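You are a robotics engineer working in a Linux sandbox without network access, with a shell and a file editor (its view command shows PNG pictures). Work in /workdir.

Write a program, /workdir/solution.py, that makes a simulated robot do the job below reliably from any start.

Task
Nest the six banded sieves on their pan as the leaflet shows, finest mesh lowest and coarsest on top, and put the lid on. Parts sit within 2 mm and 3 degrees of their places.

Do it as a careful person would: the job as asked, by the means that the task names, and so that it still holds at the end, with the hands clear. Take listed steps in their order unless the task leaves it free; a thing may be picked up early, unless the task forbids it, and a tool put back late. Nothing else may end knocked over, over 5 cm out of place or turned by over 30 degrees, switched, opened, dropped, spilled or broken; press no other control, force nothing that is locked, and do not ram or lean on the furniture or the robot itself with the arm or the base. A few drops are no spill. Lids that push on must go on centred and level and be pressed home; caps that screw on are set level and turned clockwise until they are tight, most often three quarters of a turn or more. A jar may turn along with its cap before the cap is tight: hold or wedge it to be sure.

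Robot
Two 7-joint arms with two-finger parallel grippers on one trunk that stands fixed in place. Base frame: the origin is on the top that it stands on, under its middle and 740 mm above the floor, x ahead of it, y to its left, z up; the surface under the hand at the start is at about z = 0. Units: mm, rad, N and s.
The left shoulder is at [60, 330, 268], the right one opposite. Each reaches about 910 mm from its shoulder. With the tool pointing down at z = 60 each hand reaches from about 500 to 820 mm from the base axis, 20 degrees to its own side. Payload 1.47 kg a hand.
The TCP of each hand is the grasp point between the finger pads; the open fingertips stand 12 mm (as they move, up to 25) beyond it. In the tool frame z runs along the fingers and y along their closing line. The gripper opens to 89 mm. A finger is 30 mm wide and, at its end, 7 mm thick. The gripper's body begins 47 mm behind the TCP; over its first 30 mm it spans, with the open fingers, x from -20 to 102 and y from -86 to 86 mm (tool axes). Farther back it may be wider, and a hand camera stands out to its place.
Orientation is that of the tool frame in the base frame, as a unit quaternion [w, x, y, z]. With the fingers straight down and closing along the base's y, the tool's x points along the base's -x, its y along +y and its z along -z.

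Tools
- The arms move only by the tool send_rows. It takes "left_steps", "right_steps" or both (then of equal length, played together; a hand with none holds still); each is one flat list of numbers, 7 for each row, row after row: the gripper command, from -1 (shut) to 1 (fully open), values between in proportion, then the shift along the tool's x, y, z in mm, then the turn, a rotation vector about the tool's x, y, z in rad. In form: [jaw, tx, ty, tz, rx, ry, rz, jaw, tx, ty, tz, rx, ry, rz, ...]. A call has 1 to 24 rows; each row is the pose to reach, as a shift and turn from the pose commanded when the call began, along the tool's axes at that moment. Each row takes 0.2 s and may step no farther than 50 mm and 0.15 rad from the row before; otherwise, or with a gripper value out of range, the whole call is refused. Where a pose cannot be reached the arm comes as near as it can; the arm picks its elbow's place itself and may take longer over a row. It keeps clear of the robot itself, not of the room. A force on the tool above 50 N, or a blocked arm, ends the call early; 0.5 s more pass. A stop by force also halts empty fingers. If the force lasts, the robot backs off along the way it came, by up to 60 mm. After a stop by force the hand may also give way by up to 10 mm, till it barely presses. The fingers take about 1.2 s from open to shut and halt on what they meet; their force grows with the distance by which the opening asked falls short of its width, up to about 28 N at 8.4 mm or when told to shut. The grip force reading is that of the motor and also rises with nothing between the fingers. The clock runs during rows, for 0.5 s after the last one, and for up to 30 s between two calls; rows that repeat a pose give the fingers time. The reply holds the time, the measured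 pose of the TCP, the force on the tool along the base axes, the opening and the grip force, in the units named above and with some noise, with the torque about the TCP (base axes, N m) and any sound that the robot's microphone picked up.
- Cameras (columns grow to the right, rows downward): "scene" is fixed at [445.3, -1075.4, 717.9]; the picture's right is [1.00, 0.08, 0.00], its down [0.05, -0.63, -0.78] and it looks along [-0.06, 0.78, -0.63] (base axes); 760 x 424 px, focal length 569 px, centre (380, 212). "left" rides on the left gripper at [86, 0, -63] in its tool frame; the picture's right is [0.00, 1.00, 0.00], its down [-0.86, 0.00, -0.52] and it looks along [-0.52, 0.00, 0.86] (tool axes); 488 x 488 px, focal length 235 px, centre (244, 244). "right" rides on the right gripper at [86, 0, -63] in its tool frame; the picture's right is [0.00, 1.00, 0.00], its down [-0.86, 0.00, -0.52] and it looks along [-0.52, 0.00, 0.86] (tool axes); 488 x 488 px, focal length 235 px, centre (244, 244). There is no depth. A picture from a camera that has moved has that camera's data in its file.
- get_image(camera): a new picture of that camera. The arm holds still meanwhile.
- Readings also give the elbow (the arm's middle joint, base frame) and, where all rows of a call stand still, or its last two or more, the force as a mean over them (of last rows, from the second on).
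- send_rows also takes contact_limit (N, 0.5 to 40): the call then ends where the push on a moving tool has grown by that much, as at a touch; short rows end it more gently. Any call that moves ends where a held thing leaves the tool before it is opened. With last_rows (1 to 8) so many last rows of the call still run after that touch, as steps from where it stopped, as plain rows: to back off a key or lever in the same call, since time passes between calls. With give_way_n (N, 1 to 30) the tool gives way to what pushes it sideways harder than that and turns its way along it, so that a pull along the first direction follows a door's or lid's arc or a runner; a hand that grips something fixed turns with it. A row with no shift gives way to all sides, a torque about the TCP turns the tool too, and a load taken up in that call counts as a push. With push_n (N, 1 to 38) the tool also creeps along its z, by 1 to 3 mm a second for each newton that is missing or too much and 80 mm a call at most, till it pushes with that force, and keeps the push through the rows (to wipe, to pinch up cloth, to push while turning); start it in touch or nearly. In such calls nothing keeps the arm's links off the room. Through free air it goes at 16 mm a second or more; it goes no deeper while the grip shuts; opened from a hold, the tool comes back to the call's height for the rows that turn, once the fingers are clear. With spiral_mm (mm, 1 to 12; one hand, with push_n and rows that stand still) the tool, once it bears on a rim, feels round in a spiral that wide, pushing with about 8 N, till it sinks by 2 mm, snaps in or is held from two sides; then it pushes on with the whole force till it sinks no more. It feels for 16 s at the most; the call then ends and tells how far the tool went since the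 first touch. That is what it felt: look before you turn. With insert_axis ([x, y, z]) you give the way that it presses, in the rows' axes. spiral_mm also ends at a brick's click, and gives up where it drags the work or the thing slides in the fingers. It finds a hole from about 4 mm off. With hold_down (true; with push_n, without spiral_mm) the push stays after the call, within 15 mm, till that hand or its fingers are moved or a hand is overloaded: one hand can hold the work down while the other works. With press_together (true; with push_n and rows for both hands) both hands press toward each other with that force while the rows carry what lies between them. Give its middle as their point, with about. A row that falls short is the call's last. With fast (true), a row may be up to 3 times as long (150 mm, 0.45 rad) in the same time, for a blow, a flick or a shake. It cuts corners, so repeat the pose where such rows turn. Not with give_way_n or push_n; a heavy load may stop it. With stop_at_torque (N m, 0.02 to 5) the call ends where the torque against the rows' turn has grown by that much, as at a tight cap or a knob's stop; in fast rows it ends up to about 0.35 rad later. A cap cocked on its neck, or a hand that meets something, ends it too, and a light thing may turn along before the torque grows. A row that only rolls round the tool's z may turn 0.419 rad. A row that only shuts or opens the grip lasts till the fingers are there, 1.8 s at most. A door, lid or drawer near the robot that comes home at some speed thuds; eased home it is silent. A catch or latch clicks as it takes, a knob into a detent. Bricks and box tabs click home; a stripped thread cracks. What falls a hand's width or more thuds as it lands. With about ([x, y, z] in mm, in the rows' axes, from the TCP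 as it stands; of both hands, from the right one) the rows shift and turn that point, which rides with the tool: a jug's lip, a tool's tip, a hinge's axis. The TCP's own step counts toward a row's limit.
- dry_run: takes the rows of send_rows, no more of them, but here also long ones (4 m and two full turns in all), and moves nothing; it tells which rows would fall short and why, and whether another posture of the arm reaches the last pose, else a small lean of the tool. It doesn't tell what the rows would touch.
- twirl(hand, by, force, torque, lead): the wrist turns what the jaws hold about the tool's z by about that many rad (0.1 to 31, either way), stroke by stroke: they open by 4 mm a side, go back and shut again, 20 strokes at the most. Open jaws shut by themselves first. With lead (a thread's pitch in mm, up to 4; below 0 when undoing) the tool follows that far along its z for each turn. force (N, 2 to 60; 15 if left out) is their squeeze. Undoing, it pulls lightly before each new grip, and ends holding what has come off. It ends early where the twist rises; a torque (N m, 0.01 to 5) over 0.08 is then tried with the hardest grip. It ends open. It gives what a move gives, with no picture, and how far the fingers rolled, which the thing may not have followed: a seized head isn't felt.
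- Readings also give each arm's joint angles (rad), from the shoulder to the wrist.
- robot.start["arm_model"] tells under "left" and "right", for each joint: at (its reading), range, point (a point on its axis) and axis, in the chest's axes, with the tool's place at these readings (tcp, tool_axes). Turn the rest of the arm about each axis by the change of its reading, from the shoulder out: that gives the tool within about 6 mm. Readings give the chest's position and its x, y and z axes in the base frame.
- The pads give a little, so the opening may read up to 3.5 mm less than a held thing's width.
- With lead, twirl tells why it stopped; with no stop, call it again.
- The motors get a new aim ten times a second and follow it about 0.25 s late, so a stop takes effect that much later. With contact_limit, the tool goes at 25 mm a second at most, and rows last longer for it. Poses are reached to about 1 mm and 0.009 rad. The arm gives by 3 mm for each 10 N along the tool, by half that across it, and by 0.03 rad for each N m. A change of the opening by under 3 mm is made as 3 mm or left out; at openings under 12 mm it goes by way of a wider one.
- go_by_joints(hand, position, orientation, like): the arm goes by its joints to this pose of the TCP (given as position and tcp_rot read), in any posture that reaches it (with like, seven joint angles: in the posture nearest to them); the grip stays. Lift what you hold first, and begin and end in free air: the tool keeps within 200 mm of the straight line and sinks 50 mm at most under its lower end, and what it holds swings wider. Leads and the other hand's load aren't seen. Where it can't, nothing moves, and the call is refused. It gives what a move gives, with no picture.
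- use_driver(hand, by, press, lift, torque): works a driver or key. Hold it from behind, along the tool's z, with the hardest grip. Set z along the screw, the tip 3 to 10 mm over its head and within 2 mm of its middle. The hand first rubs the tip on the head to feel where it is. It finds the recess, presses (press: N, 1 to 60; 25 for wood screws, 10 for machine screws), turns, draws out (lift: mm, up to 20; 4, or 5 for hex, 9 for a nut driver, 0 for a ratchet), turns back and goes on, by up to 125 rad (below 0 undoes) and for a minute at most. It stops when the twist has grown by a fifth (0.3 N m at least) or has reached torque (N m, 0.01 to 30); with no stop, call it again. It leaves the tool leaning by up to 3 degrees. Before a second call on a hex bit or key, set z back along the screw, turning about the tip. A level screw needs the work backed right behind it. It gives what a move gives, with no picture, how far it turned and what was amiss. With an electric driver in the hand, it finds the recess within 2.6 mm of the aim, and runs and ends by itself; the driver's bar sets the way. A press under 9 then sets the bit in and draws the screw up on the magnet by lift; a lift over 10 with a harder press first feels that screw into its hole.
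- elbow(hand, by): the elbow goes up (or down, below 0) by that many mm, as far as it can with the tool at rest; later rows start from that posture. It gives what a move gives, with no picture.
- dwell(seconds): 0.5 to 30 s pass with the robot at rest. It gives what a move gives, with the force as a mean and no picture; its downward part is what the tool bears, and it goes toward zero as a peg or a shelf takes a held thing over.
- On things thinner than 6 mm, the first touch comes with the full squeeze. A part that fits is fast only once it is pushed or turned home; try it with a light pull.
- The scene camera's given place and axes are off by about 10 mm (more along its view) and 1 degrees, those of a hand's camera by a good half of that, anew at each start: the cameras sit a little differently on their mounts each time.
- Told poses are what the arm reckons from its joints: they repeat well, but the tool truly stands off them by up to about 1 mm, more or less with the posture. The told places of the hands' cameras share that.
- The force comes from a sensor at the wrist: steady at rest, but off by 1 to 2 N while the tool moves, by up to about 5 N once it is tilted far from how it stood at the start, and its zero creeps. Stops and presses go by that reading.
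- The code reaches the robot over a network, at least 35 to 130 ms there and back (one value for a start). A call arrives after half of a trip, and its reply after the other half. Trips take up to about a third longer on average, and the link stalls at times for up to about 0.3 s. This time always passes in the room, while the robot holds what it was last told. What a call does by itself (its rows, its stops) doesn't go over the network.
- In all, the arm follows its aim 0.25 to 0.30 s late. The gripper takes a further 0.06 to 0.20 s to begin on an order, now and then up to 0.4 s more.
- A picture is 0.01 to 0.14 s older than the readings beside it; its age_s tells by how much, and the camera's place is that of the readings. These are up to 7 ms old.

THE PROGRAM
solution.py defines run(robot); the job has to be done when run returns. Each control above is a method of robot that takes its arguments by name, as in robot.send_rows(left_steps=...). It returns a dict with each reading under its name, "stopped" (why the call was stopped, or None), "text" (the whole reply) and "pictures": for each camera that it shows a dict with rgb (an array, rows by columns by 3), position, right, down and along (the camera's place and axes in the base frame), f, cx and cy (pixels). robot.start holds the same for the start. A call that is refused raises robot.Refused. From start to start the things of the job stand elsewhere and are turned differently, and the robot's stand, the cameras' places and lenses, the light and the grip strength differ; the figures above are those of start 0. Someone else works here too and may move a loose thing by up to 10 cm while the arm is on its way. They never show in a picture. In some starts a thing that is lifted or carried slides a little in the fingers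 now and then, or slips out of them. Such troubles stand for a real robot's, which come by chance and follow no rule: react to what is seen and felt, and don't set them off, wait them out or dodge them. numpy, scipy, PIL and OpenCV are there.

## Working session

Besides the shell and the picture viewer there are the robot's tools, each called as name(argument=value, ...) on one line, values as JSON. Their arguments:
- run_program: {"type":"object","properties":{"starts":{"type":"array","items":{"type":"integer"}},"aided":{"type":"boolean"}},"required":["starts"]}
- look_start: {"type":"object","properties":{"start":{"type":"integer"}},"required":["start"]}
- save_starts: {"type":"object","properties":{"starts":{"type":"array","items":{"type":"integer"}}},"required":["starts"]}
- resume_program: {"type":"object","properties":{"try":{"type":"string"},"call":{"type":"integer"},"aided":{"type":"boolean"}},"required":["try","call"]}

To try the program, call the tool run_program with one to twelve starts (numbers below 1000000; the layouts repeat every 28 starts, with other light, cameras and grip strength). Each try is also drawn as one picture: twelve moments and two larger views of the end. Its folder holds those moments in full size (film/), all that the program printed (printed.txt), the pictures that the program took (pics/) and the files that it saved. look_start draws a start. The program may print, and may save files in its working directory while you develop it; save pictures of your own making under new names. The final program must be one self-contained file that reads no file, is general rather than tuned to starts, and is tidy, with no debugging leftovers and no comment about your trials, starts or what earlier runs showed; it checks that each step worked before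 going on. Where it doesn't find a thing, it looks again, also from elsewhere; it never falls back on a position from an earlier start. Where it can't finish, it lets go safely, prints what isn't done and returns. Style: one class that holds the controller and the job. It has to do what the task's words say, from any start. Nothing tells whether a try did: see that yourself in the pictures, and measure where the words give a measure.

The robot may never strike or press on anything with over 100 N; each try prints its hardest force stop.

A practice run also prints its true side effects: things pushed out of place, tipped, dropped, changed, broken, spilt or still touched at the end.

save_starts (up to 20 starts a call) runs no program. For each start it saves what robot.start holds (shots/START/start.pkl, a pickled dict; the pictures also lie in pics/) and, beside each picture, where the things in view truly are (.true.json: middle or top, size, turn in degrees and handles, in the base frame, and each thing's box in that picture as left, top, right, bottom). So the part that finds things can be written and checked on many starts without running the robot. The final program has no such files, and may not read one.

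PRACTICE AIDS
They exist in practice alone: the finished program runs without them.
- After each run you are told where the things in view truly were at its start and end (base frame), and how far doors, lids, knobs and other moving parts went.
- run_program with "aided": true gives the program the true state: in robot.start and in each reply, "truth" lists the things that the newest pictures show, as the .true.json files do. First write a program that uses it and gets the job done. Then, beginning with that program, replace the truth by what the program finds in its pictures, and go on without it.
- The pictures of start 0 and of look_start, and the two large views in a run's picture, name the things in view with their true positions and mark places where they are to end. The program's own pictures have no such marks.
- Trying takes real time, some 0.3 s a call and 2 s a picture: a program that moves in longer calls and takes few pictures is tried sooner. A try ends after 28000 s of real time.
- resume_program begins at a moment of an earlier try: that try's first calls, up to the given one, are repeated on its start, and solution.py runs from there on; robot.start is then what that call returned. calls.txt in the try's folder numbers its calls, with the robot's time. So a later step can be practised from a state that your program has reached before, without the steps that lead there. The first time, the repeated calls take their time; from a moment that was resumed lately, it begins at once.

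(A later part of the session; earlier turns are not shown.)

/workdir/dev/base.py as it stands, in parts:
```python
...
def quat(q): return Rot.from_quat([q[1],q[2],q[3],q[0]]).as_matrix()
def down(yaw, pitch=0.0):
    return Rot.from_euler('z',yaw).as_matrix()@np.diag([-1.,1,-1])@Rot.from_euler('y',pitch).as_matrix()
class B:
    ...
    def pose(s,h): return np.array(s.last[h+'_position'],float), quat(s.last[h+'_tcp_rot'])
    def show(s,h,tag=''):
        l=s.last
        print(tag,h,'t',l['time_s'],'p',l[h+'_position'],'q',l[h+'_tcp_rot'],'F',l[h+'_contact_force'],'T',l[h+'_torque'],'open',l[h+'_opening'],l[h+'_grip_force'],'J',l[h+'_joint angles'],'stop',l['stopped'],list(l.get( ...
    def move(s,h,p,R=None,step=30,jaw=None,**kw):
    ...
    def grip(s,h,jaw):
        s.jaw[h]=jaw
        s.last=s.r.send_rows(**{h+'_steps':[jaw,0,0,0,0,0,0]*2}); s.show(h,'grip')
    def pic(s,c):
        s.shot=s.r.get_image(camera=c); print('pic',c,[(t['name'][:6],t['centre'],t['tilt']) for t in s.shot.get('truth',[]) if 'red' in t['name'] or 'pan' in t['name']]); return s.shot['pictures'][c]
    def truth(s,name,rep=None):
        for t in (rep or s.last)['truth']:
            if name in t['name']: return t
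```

```bash
cd /workdir; cat runs/004_start0/printed.txt | cut -c1-400; ls runs/004_start0/pics; python3 -c "
import cv2,glob,numpy as np
fs=sorted(glob.glob('runs/004_start0/pics/0*_[lr]*.png'))[2:]
print(fs)
ims=[cv2.imread(f) for f in fs]
while len(ims)%4: ims.append(ims[0]*0)
cv2.imwrite('m1.png',np.vstack([np.hstack(ims[i:i+4]) for i in range(0,len(ims),4)]))
"
```

```text
move right t 2.0 p [450.0, -330.0, 199.2] q [-0.001, 0.0, 1.0, 0.0] F [0.2, 0.0, -0.2] T [0.0, 0.04, 0.01] open 88.9 0.1 J [-0.956, -0.374, 0.89, 2.358, 0.332, 1.052, 2.871] stop None []
pic right [('red-ba', [496.0, -139.0, 19.0], 0), ('small ', [301.0, -194.0, 15.0], 0)]
dict_keys(['stopped', 'text', 'taken', 'truth', 'pictures'])
move right t 5.0 p [496.1, -229.4, 120.6] q [0.002, 0.708, -0.706, 0.002] F [0.0, -0.2, -0.1] T [0.03, 0.0, 0.0] open 88.9 0.0 J [-0.792, 0.155, 1.033, 2.278, -0.194, 0.796, 1.941] stop None []
pic right [('red-ba', [496.0, -139.0, 19.0], 0), ('small ', [301.0, -194.0, 15.0], 0)]
move right t 6.8 p [495.7, -205.1, 70.2] q [-0.244, 0.664, -0.664, -0.242] F [-0.1, -0.2, 0.0] T [0.0, -0.04, 0.0] open 88.9 0.0 J [-1.136, 0.63, 1.169, 2.367, 0.251, 0.541, 1.311] stop None []
pic right [('red-ba', [496.0, -139.0, 19.0], 0), ('small ', [301.0, -194.0, 15.0], 0)]
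move right t 8.6 p [496.5, -231.0, 119.9] q [0.003, -0.706, 0.708, 0.002] F [0.0, 0.0, -0.2] T [0.01, 0.0, 0.0] open 88.9 0.1 J [-0.756, 0.143, 0.986, 2.281, -0.161, 0.784, 1.916] stop None []
move right t 13.1 p [496.1, -189.0, 120.1] q [-0.001, 0.001, 1.0, -0.001] F [0.1, -0.1, 0.0] T [0.02, 0.01, 0.0] open 31.0 0.1 J [1.581, 0.429, -1.328, 2.213, 0.541, 0.899, 3.06] stop None []
pic right [('red-ba', [496.0, -139.0, 19.0], 0), ('small ', [301.0, -194.0, 15.0], 0)]
move right t 14.1 p [495.9, -190.9, 69.2] q [-0.003, -0.001, 1.0, -0.002] F [0.1, -0.4, -0.3] T [0.06, 0.02, 0.0] open 31.0 0.0 J [1.484, 0.595, -1.215, 2.227, 0.768, 0.853, 2.906] stop None []
pic right [('red-ba', [496.0, -139.0, 19.0], 0), ('small ', [301.0, -194.0, 15.0], 0)]
move right t 15.9 p [495.7, -189.4, 40.2] q [0.002, -0.001, 1.0, -0.002] F [0.2, -0.2, 0.0] T [0.02, 0.04, 0.0] open 31.0 0.1 J [1.419, 0.637, -1.117, 2.236, 0.845, 0.791, 2.862] stop None []
pic right [('red-ba', [496.0, -139.0, 19.0], 0), ('small ', [301.0, -194.0, 15.0], 0)]
grip right t 17.6 p [495.7, -189.6, 40.1] q [0.002, -0.001, 1.0, 0.003] F [0.1, -0.3, 0.1] T [0.0, 0.02, 0.0] open 4.7 26.8 J [1.414, 0.632, -1.115, 2.236, 0.85, 0.789, 2.855] stop None []
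pic right [('red-ba', [497.0, -140.0, 19.0], 0), ('small ', [301.0, -194.0, 15.0], 0)]
move right t 19.4 p [496.3, -189.7, 101.2] q [-0.001, 0.0, 1.0, -0.003] F [0.2, 0.0, -1.3] T [-0.06, 0.03, 0.0] open 4.7 26.6 J [1.578, 0.576, -1.339, 2.21, 0.717, 0.927, 2.939] stop None []
pic right [('red-ba', [497.0, -140.0, 79.0], 1), ('small ', [301.0, -194.0, 15.0], 0)]
 right t 21.0 p [496.3, -189.9, 100.8] q [-0.001, 0.0, 1.0, -0.003] F [0.5, -0.4, -1.3] T [0.0, 0.07, -0.01] open 4.7 26.2 J [1.578, 0.576, -1.337, 2.211, 0.717, 0.925, 2.939] stop None []
move right t 24.6 p [418.3, -300.4, 328.3] q [0.001, -0.001, 1.0, 0.001] F [0.3, -0.2, -1.4] T [-0.03, 0.04, 0.0] open 4.7 26.3 J [2.058, 0.705, -2.318, 2.119, 0.497, 1.548, 2.733] stop None []
move left t 29.2 p [379.4, -19.6, 330.6] q [0.002, 0.709, 0.705, -0.002] F [-0.1, 0.1, 0.2] T [-0.03, 0.01, -0.01] open 88.9 0.0 J [-0.197, 1.295, 2.168, 1.66, -1.19, 2.107, -3.063] stop None []
move left t 31.1 p [375.1, -47.5, 316.3] q [0.059, 0.704, 0.706, -0.055] F [0.2, 0.2, -0.2] T [-0.04, 0.04, -0.01] open 88.9 0.0 J [-0.239, 1.388, 2.176, 1.78, -1.248, 1.946, -3.025] stop stopped in row 3 (left hand): the arm was blocked (upper arm on something outside); the commanded pose is now the measured one []
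pic left [('red-ba', [419.0, -251.0, 308.0], 0), ('small ', [301.0, -194.0, 15.0], 0)]
pic right [('red-ba', [419.0, -251.0, 308.0], 0), ('small ', [301.0, -194.0, 15.0], 0)]
pic scene [('red-ba', [419.0, -251.0, 308.0], 0), ('small ', [301.0, -194.0, 15.0], 0)]
[{'name': 'red-banded sieve', 'centre': [419.0, -251.0, 308.0], 'size': [105.0, 105.0, 38.0], 'yaw': -86.0, 'tilt': 0, 'foot_top_z': [289.0, 327.0]}, {'name': 'blue-banded sieve', 'centre': [112.0, 80.0, 19.0], 'size': [105.0, 105.0, 38.0], 'yaw': 132.0, 'tilt': 0, 'foot_top_z': [0.0, 38.0]}, {'name': 'yellow-banded sieve', 'centre': [270.0, -344.0, 19.0], 'size': [105.0, 105.0, 38.0], 'yaw': 49.0
000_left.json
000_left.png
000_right.json
000_right.png
000_scene.json
000_scene.png
002_right.json
002_right.png
004_right.json
004_right.png
007_right.json
007_right.png
011_right.json
011_right.png
013_right.json
013_right.png
015_right.json
015_right.png
017_right.json
017_right.png
020_right.json
020_right.png
027_left.json
027_left.png
028_right.json
028_right.png
029_scene.json
029_scene.png
['runs/004_start0/pics/002_right.png', 'runs/004_start0/pics/004_right.png', 'runs/004_start0/pics/007_right.png', 'runs/004_start0/pics/011_right.png', 'runs/004_start0/pics/013_right.png', 'runs/004_start0/pics/015_right.png', 'runs/004_start0/pics/017_right.png', 'runs/004_start0/pics/020_right.png', 'runs/004_start0/pics/027_left.png', 'runs/004_start0/pics/028_right.png']
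```

View /workdir/m1.png

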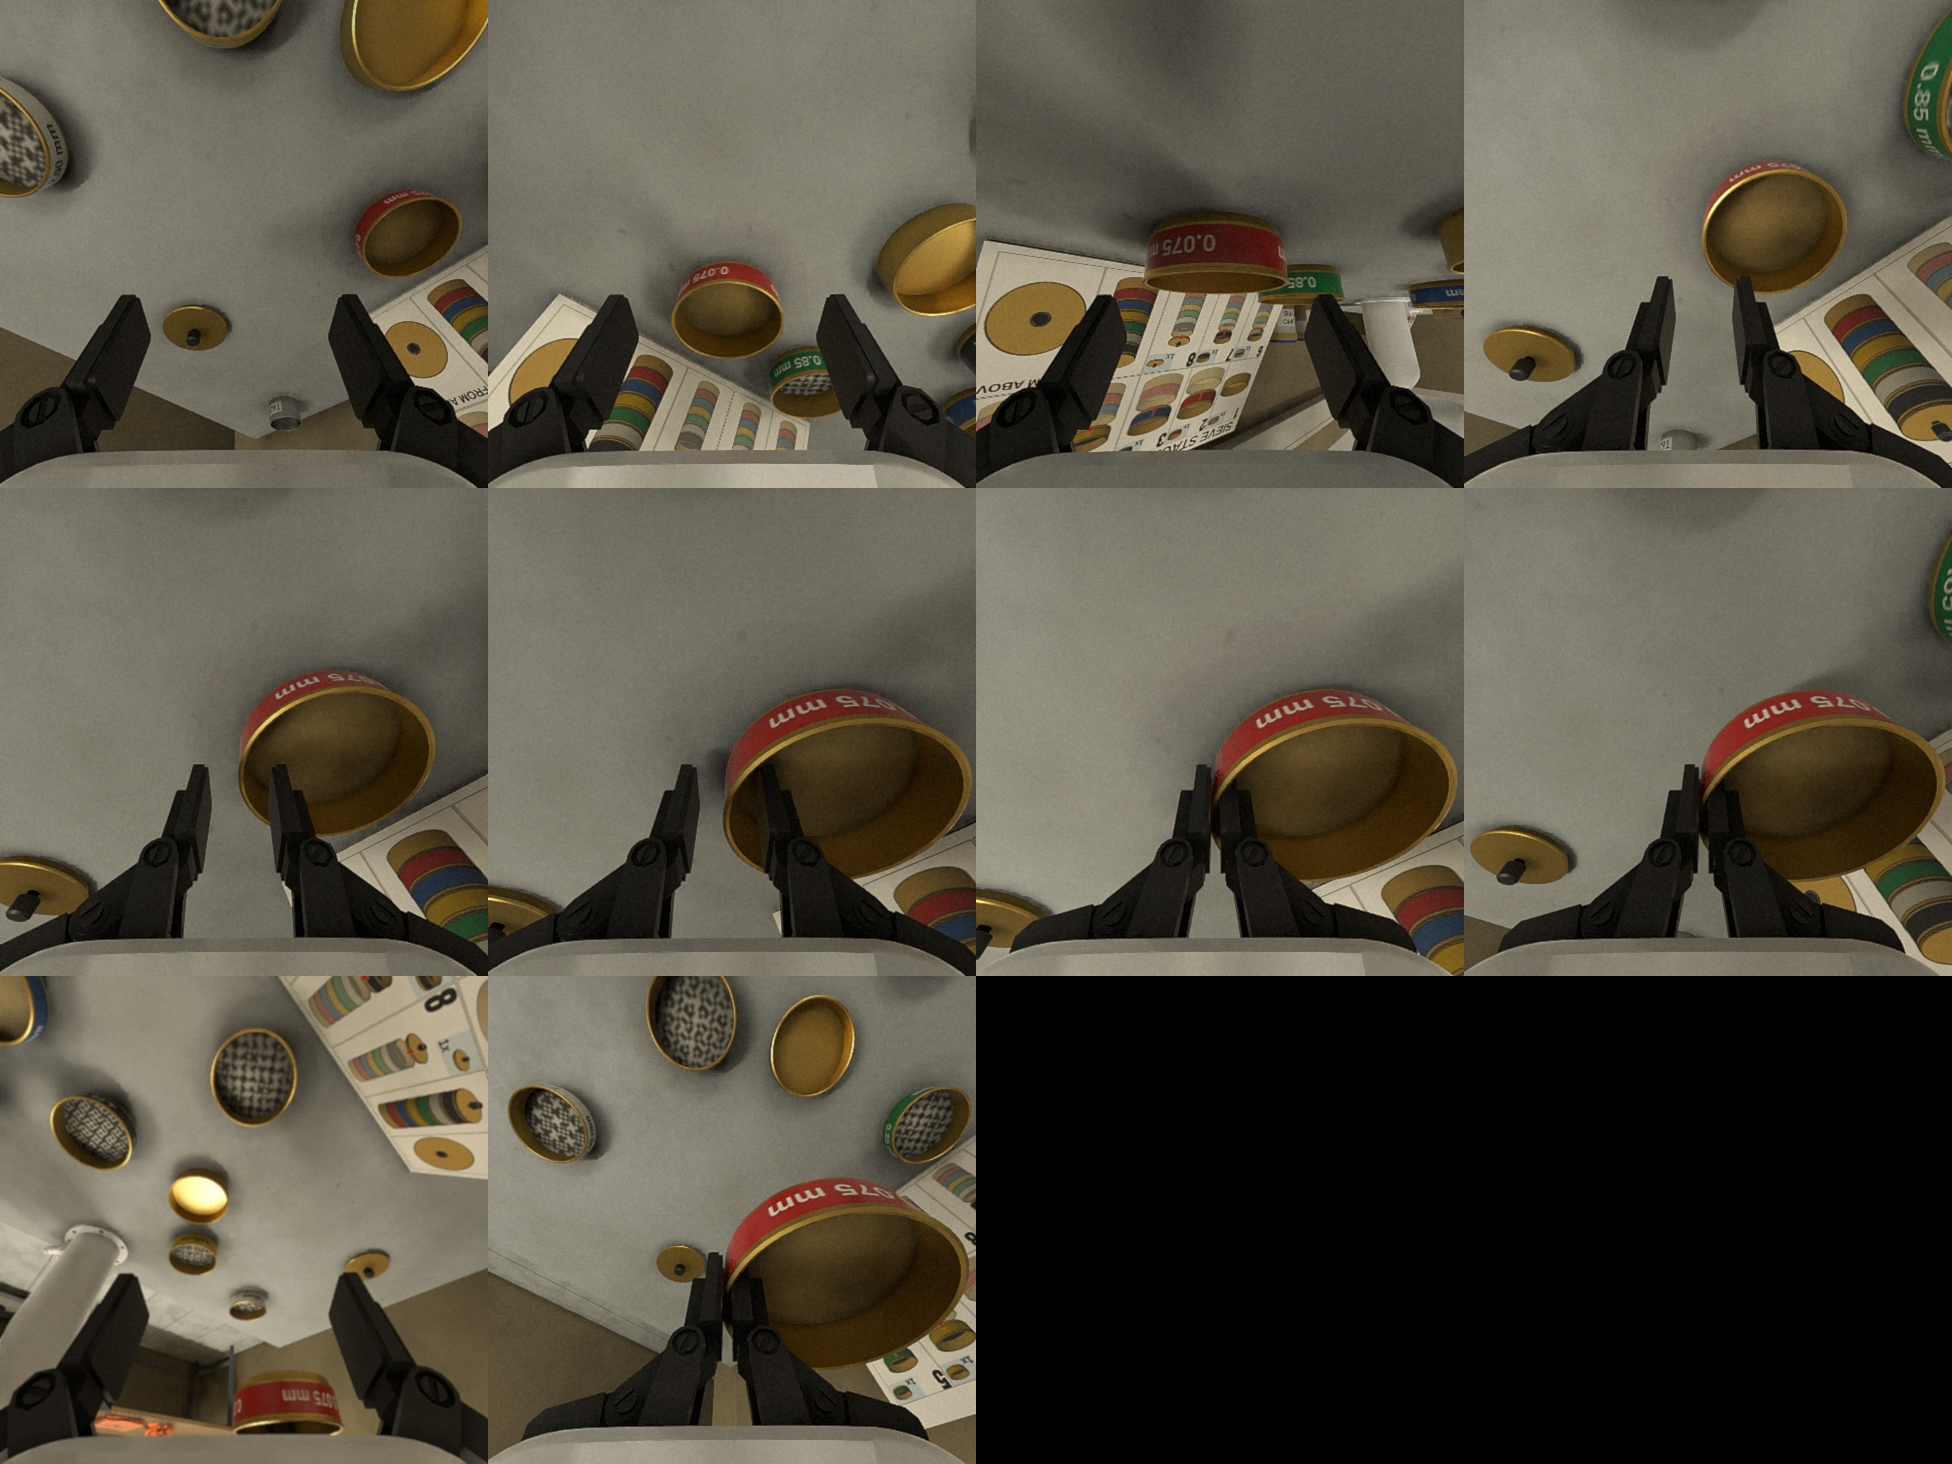

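View /workdir/runs/004_start0/film.png

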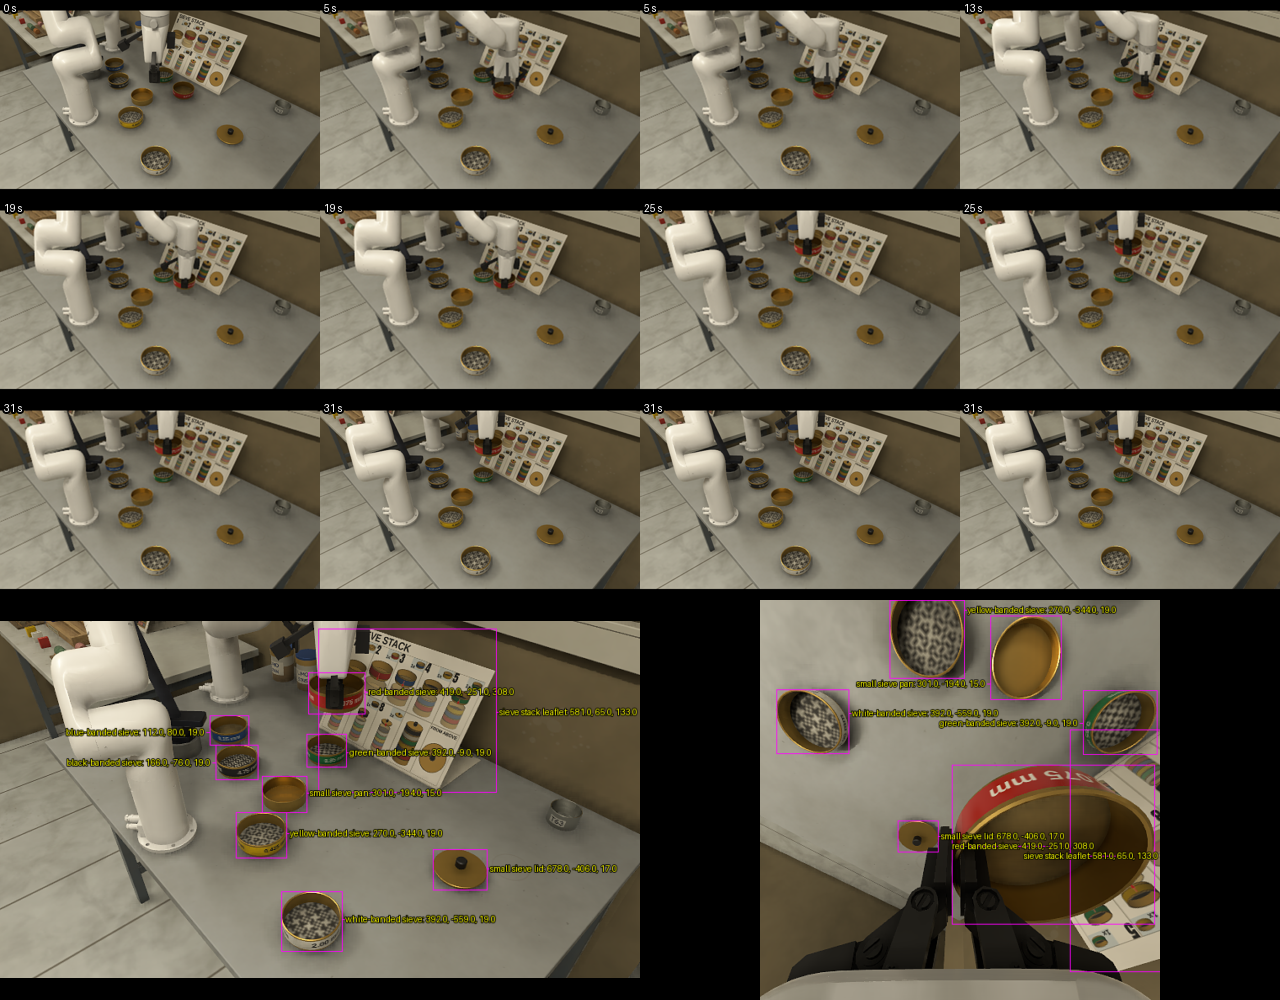

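```bash
cd /workdir; python3 -c "
import cv2,glob,numpy as np
d='runs/004_start0/pics/'
def c(f,x0,y0,x1,y1,w=900,flip=True):
    im=cv2.imread(d+f)[y0:y1,x0:x1]
    im=cv2.resize(im,(w,w*(y1-y0)//(x1-x0)),interpolation=cv2.INTER_CUBIC)
    im=(255*(im/255.)**0.7).astype(np.uint8)
    return im[::-1,::-1] if flip else im
a=np.vstack([c('007_right.png',150,195,330,305),c('027_left.png',220,380,360,470),c('013_right.png',0,355,110,445)])
b=np.vstack([c('020_right.png',210,185,488,410),c('011_right.png',220,150,400,310)])
H=max(len(a),len(b))
p=lambda x:np.pad(x,((0,H-len(x)),(0,0),(0,0)))
cv2.imwrite('m1.png',np.hstack([p(a),p(b)]))
"
```

```text
(no output)
```

View /workdir/m1.png

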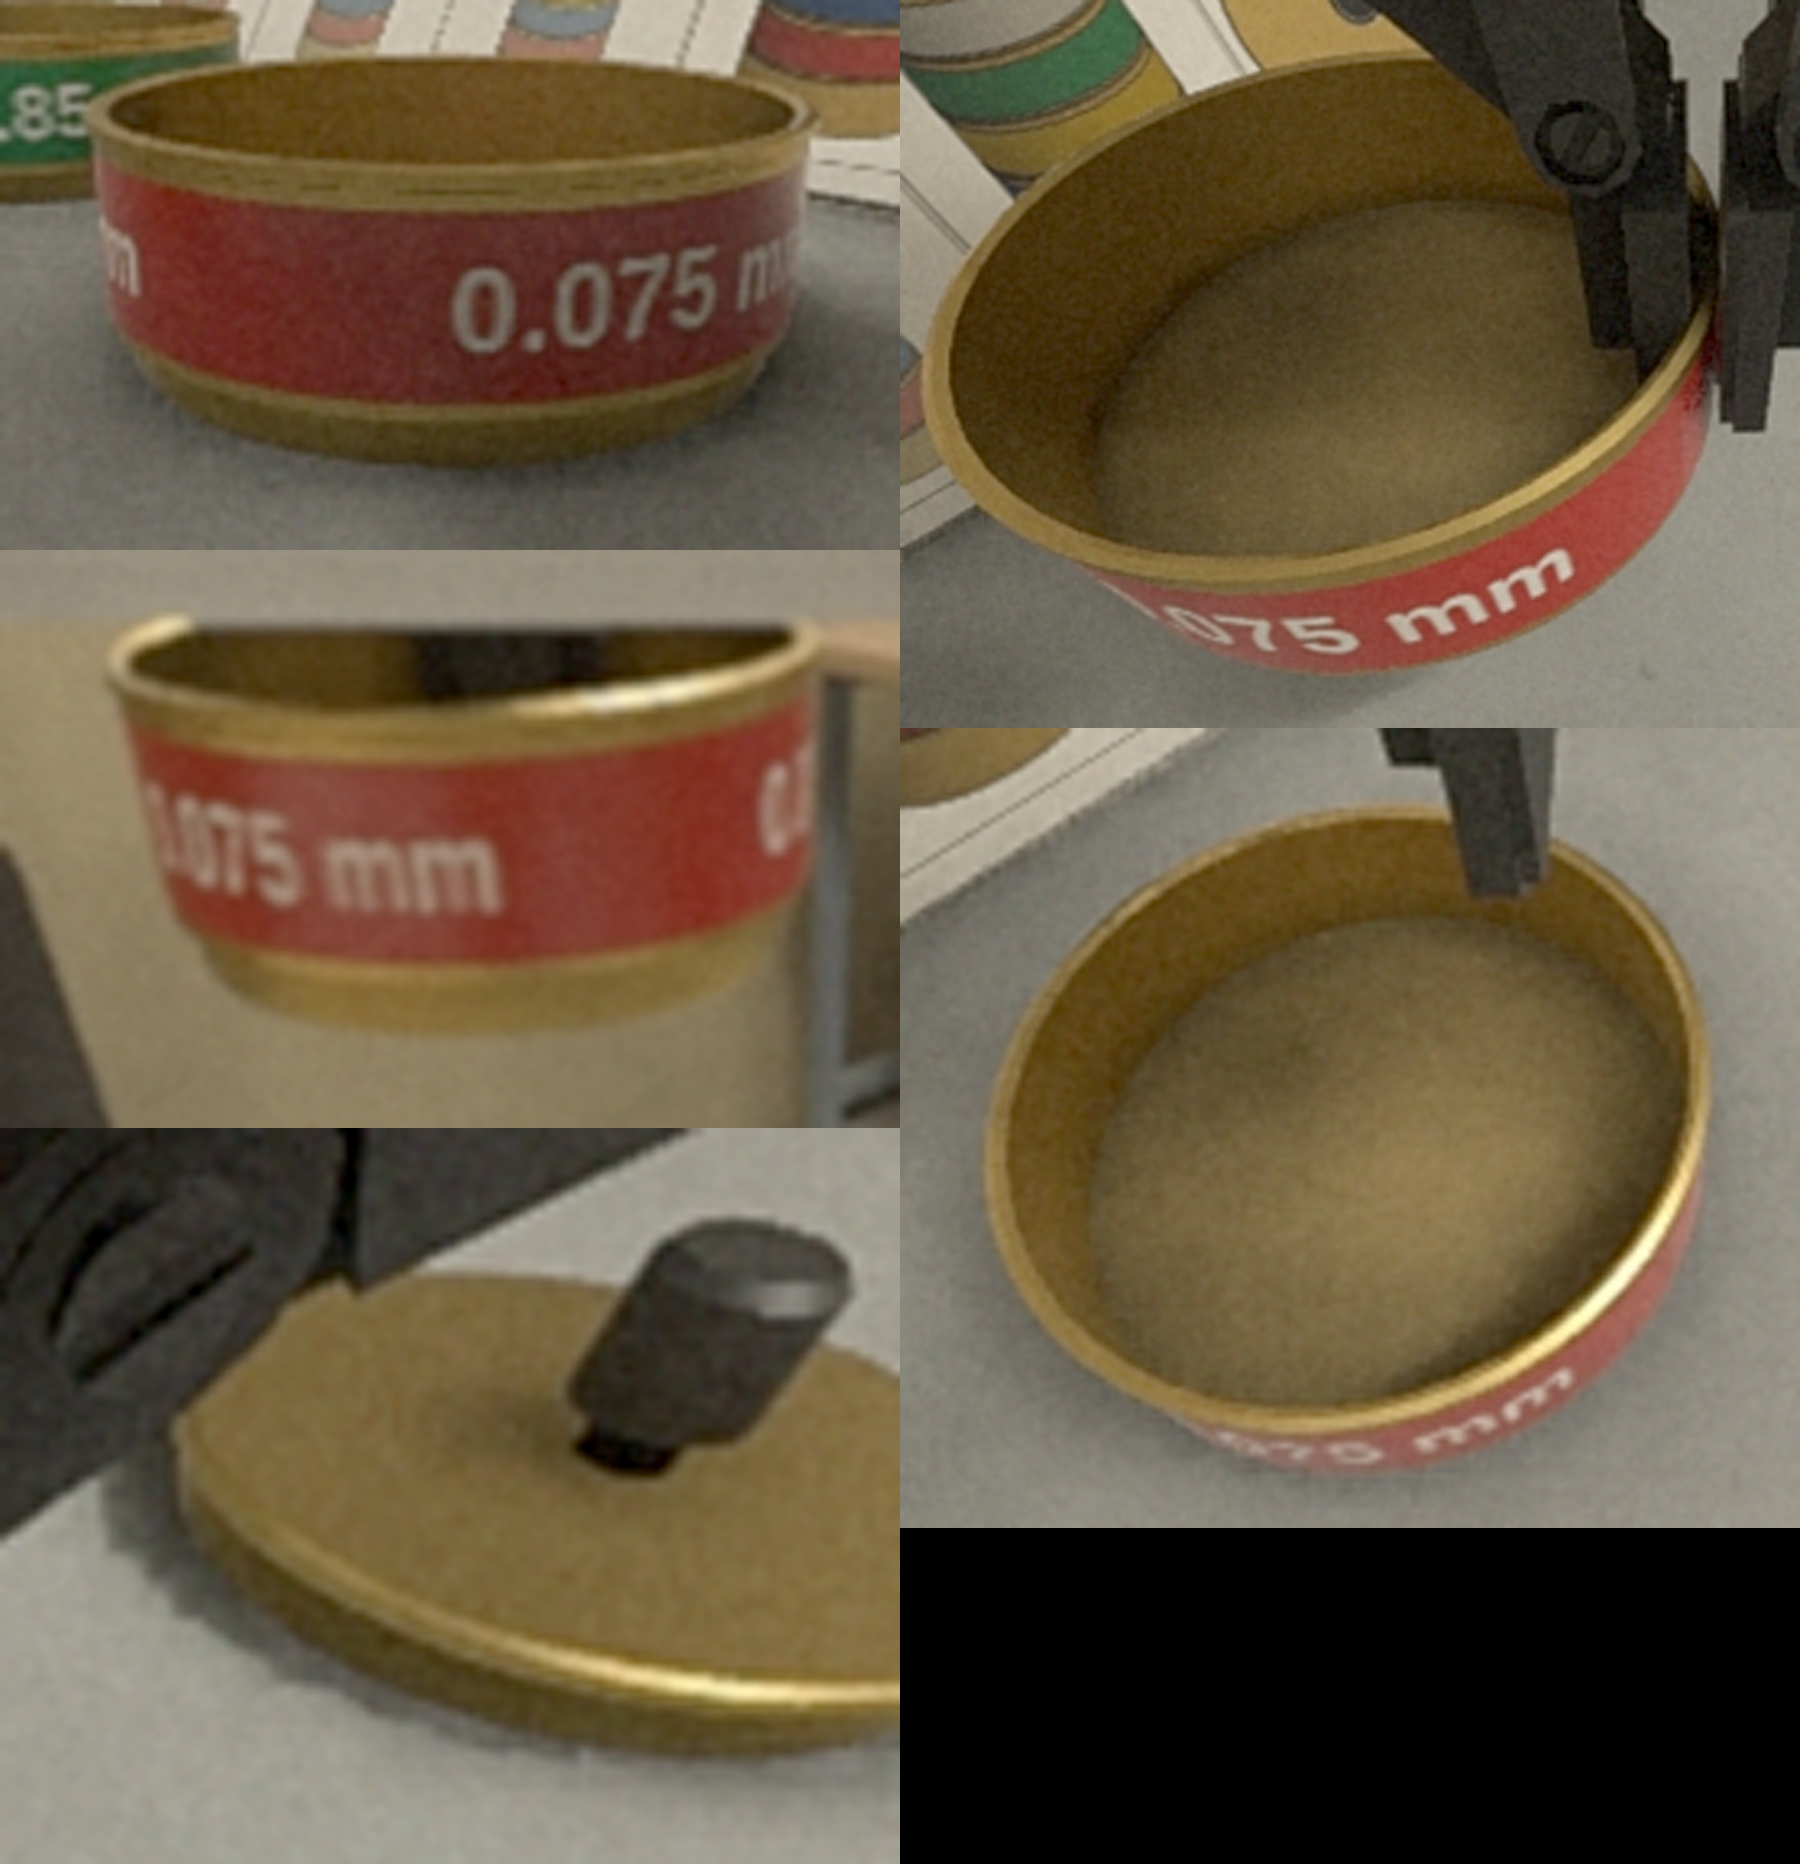

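```bash
cd /workdir; cat > dev/kin.py <<'EOF'
def rz(a):
    a=np.asarray(a,float); c,s=np.cos(a),np.sin(a); o=np.zeros_like(a)
    return np.stack([c,-s,o,s,c,o,o,o,o+1],-1).reshape(a.shape+(3,3))
def ry(a):
    a=np.asarray(a,float); c,s=np.cos(a),np.sin(a); o=np.zeros_like(a)
    return np.stack([c,o,s,o,o+1,o,-s,o,c],-1).reshape(a.shape+(3,3))
SH={'left':np.array([60,330,268.]),'right':np.array([60,-330,268.])}
SG={'left':-1,'right':1}
def fk(h,q):
    q=np.asarray(q,float); s=SG[h]
    R3=rz(s*q[...,0])@ry(q[...,1])@rz(s*q[...,2]); R4=R3@ry(q[...,3]); R6=R4@rz(s*q[...,4])@ry(q[...,5])
    e=SH[h]+R3@[52.5,0,293]; w=e+R4@[-77.5,0,342.5]; p=w+R6@[-76,0,247]
    return p,R6@rz(s*q[...,6]+np.pi),e,w
def ik_planar(h,p,yaw):
    d=np.array(p,float)-SH[h]; az=np.arctan2(d[1],d[0]); r=np.hypot(*d[:2])-76; z=d[2]+247
    L1=np.hypot(52.5,293); L2=np.hypot(77.5,342.5); D=np.hypot(r,z)
    bend=np.arccos((D*D-L1*L1-L2*L2)/(2*L1*L2))
    a1=np.arctan2(r,z)-np.arctan2(L2*np.sin(bend),L1+L2*np.cos(bend))
    q2=a1-np.arctan2(52.5,293); q4=a1+bend+np.arctan2(77.5,342.5)-q2
    q7=(az-yaw+2*np.pi)%(2*np.pi)-np.pi
    s=SG[h]
    return [s*az,q2,0,q4,0,np.pi-q2-q4,s*q7]
def toq(R):
    x,y,z,w=Rot.from_matrix(R).as_quat(); return [float(w),float(x),float(y),float(z)]
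def goj(b,h,p,yaw):
    q=ik_planar(h,p,yaw); t=time.time()
    try:
        b.last=b.r.go_by_joints(hand=h,position=[float(v) for v in p],orientation=toq(down(yaw)),like=[float(v) for v in q])
    except b.r.Refused as e: print('REFUSED',e); return
    print('want',p,np.round(q,3),'real %.1f'%(time.time()-t)); b.show(h,'goj')
EOF
python3 - <<'EOF'
exec(open('dev/base.py').read()); exec(open('dev/kin.py').read())
for i in [0,1,2,3,4,5]:
    s=pickle.load(open(f'shots/{i}/start.pkl','rb'))
    for h in SH:
        p,R,e,w=fk(h,s[h+'_joint angles']); print(h,p-s[h+'_position'],e-s[h+'_elbow'],Rot.from_matrix(R.T@quat(s[h+'_tcp_rot'])).as_rotvec()*57.3)
print(fk('left',ik_planar('left',[300,0,100],1.0))[:2],down(1.0))
EOF
cat > dev/e2.py <<'EOF'
def run(robot):
    b=B(robot)
    h='right'
    goj(b,'left',[300,450,400],np.pi)
    print(b.last['text'])
    yaw=np.pi
    goj(b,h,[496,-139+51,140],yaw)
    b.move(h,[496,-139+51,70],down(yaw),jaw=-0.3)
    b.move(h,[496,-139+51,39],down(yaw),step=5,contact_limit=5)
    b.grip(h,-1)
    b.move(h,[496,-139+51,100],down(yaw),step=10)
    b.pic(h)
    goj(b,h,[301,-194+51,100],yaw)
    b.pic(h)
    for dx,dy in [(0,0),(1,0),(2,0),(3,0),(4,0),(-1,0),(-2,0),(-3,0),(0,1),(0,2),(0,3),(0,-1),(0,-2),(0,-3),(0,0)]:
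        print('OFFSET',dx,dy)
        t=b.truth('pan',b.shot)['centre']
        p=np.array([t[0]+dx,t[1]+51+dy,76])
        b.move(h,p,down(yaw),step=10)
        b.move(h,p,down(yaw),step=10)
        b.move(h,p-[0,0,20],down(yaw),step=2,contact_limit=4)
        b.pic(h)
        q=b.pose(h)[0]; q[2]=76
        if (dx,dy)!=(0,0) or b.last['time_s']<60: b.move(h,q,down(yaw),step=10)
    b.grip(h,-0.5)
    b.move(h,b.pose(h)[0]+[0,0,70],down(yaw))
    b.pic(h)
    goj(b,h,[678,-406,100],yaw)
    b.pic(h)
    b.move(h,[678,-406,60],down(yaw),jaw=0.1)
    b.pic(h)
    b.move(h,[678,-406,20],down(yaw),step=3,contact_limit=4)
    b.move(h,b.pose(h)[0]+[0,0,6],down(yaw))
    b.pic(h)
    b.grip(h,-1)
    b.move(h,[678,-406,120],down(yaw))
    b.pic(h)
    goj(b,h,[301,-194,140],yaw)
    b.pic(h)
    b.move(h,[301,-194,110],down(yaw))
    b.move(h,[301,-194,70],down(yaw),step=2,contact_limit=4)
    b.pic(h)
    b.grip(h,0.2)
    b.move(h,[301,-194,180],down(yaw))
    b.pic(h)
    print(b.shot['truth'])
EOF
cat dev/base.py dev/kin.py dev/e2.py > solution.py
```

```text
left [-0.3  -0.04 -0.24] [ 0.07  0.48 -0.05] [ 0.01 -0.02  0.07]
right [-0.39 -0.24 -0.58] [-0.04 -0.22  0.1 ] [-0.02 -0.04 -0.05]
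left [-0.07 -0.52  0.08] [-0.23  0.04 -0.35] [ 0.02  0.09 -0.04]
right [-0.02  0.08 -0.01] [ 0.22  0.73 -0.22] [-0.03  0.09 -0.08]
left [-0.44 -0.26 -0.11] [-0.47  0.18 -0.24] [-0.01  0.05 -0.09]
right [-0.42 -0.49 -0.72] [ 0.05 -0.44  0.27] [ 0.09 -0.06 -0.15]
left [0.54 0.33 0.04] [0.29 0.05 0.15] [0.07 0.04 0.05]
right [ 0.01 -0.35 -0.11] [-0.21  0.03 -0.11] [ 0.   -0.01 -0.03]
left [0.08 0.07 0.33] [ 0.27  0.44 -0.2 ] [-0.04  0.06 -0.04]
right [ 0.02  0.22 -0.49] [-0.17 -0.1   0.28] [0.1  0.01 0.01]
left [ 0.01 -0.09  0.26] [ 0.04 -0.37  0.22] [0.01 0.01 0.01]
right [ 0.52 -0.05  0.14] [-0.46  0.1  -0.25] [0.02 0.   0.05]
(array([300.,  -0., 100.]), array([[-0.54, -0.84, -0.  ],
       [-0.84,  0.54,  0.  ],
       [-0.  ,  0.  , -1.  ]])) [[-0.54 -0.84  0.  ]
 [-0.84  0.54  0.  ]
 [ 0.    0.   -1.  ]]
```

run_program(starts=[0], aided=true)

```text
start 0: the program ran to its end; ended at 113 s after 104 calls; force stops 1, the hardest at 74 N; side effects: none; picture: runs/005_start0/film.png
truly, at the start (base frame, mm): red-banded sieve middle [496.0, -139.0, 19.0], turned -85.0 degrees; blue-banded sieve middle [112.0, 80.0, 19.0], turned 132.0 degrees; yellow-banded sieve middle [270.0, -344.0, 19.0], turned 49.0 degrees; green-banded sieve middle [392.0, -9.0, 19.0], turned 32.0 degrees; white-banded sieve middle [392.0, -559.0, 19.0], turned 40.0 degrees; black-banded sieve middle [166.0, -76.0, 19.0], turned -73.0 degrees; small sieve lid middle [678.0, -406.0, 17.0], turned 113.0 degrees; sieve stack leaflet middle [581.0, 65.0, 133.0], turned -43.0 degrees; small sieve pan middle [301.0, -194.0, 15.0], turned -45.0 degrees
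truly, at the end (base frame, mm): red-banded sieve middle [295.0, -187.0, 42.0], turned -87.0 degrees; blue-banded sieve middle [112.0, 80.0, 19.0], turned 132.0 degrees; yellow-banded sieve middle [270.0, -344.0, 19.0], turned 49.0 degrees; green-banded sieve middle [392.0, -9.0, 19.0], turned 32.0 degrees; white-banded sieve middle [392.0, -559.0, 19.0], turned 40.0 degrees; black-banded sieve middle [166.0, -76.0, 19.0], turned -73.0 degrees; small sieve lid middle [299.0, -192.0, 74.0], turned 111.0 degrees; small sieve pan middle [296.0, -188.0, 15.0], turned -42.0 degrees; sealed sample jar middle [311.0, 410.0, 57.0], turned -25.0 degrees; sieve stack leaflet middle [581.0, 65.0, 133.0], turned -43.0 degrees
, -0.001, 0.0] F [0.3, 0.1, -1.1] T [-0.01, 0.06, 0.0] open 22.0 27.9 J [0.499, -0.487, 0.017, 2.871, 0.01, 0.757, 0.508] stop None []
move right t 110.5 p [301.4, -193.7, 100.9] q [0.001, 1.0, -0.001, 0.0] F [0.4, -0.2, 0.0] T [-0.02, 0.03, 0.01] open 22.0 27.8 J [0.497, -0.459, 0.019, 2.88, 0.01, 0.721, 0.508] stop stopped in row 7 (right hand): the force on the tool changed by as much as was asked; the commanded pose now lies on the row's line, as far along as the tool got []
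pic right [('red-ba', [295.0, -187.0, 42.0], 1), ('small ', [296.0, -188.0, 15.0], 0)]
grip right t 112.1 p [301.4, -193.7, 100.9] q [0.001, 1.0, -0.001, 0.0] F [0.0, 0.0, 0.0] T [0.01, 0.01, -0.01] open 52.9 0.1 J [0.497, -0.459, 0.019, 2.88, 0.01, 0.721, 0.508] stop None []
move right t 113.3 p [299.9, -195.1, 180.1] q [0.0, 1.0, 0.004, 0.002] F [0.2, 0.2, -0.3] T [-0.02, 0.02, -0.01] open 52.9 0.1 J [0.492, -0.651, 0.019, 2.752, 0.012, 1.038, 0.494] stop None []
pic right [('red-ba', [295.0, -187.0, 42.0], 1), ('small ', [296.0, -188.0, 15.0], 0)]
[{'name': 'red-banded sieve', 'centre': [295.0, -187.0, 42.0], 'size': [105.0, 105.0, 38.0], 'yaw': -87.0, 'tilt': 1, 'foot_top_z': [22.0, 61.0]}, {'name': 'blue-banded sieve', 'centre': [112.0, 80.0, 19.0], 'size': [105.0, 105.0, 38.0], 'yaw': 132.0, 'tilt': 0, 'foot_top_z': [0.0, 38.0]}, {'name': 'yellow-banded sieve', 'centre': [270.0, -344.0, 19.0], 'size': [105.0, 105.0, 38.0], 'yaw': 49.0, 'tilt': 0, 'foot_top_z': [0.0, 38.0]}, {'name': 'green-banded sieve', 'centre': [392.0, -9.0, 19.0], 'size': [105.0, 105.0, 38.0], 'yaw': 32.0, 'tilt': 0, 'foot_top_z': [0.0, 38.0]}, {'name': 'white-banded sieve', 'centre': [392.0, -559.0, 19.0], 'size': [105.0, 105.0, 38.0], 'yaw': 40.0, 'tilt': 0, 'foot_top_z': [0.0, 38.0]}, {'name': 'black-banded sieve', 'centre': [166.0, -76.0, 19.0], 'size': [105.0, 105.0, 38.0], 'yaw': -73.0, 'tilt': 0, 'foot_top_z': [0.0, 38.0]}, {'name': 'small sieve lid', 'centre': [299.0, -192.0, 74.0], 'size': [105.0, 105.0, 33.0], 'yaw': 111.0, 'tilt': 14, 'foot_top_z': [41.0, 107.0]}, {'name': 'small sieve pan', 'centre': [296.0, -188.0, 15.0], 'size': [105.0, 105.0, 30.0], 'yaw': -42.0, 'tilt': 0, 'foot_top_z': [0.0, 30.0]}, {'name': 'sieve stack leaflet', 'centre': [581.0, 65.0, 133.0], 'size': [420.0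, 193.0, 265.0], 'yaw': -43.0, 'tilt': 0, 'foot_top_z': [0.0, 265.0]}, {'name': 'sealed sample jar', 'centre': [219.0, 474.0, 57.0], 'size': [80.0, 80.0, 114.0], 'yaw': -45.0, 'tilt': 0, 'foot_top_z': [0.0, 114.0]}]
```

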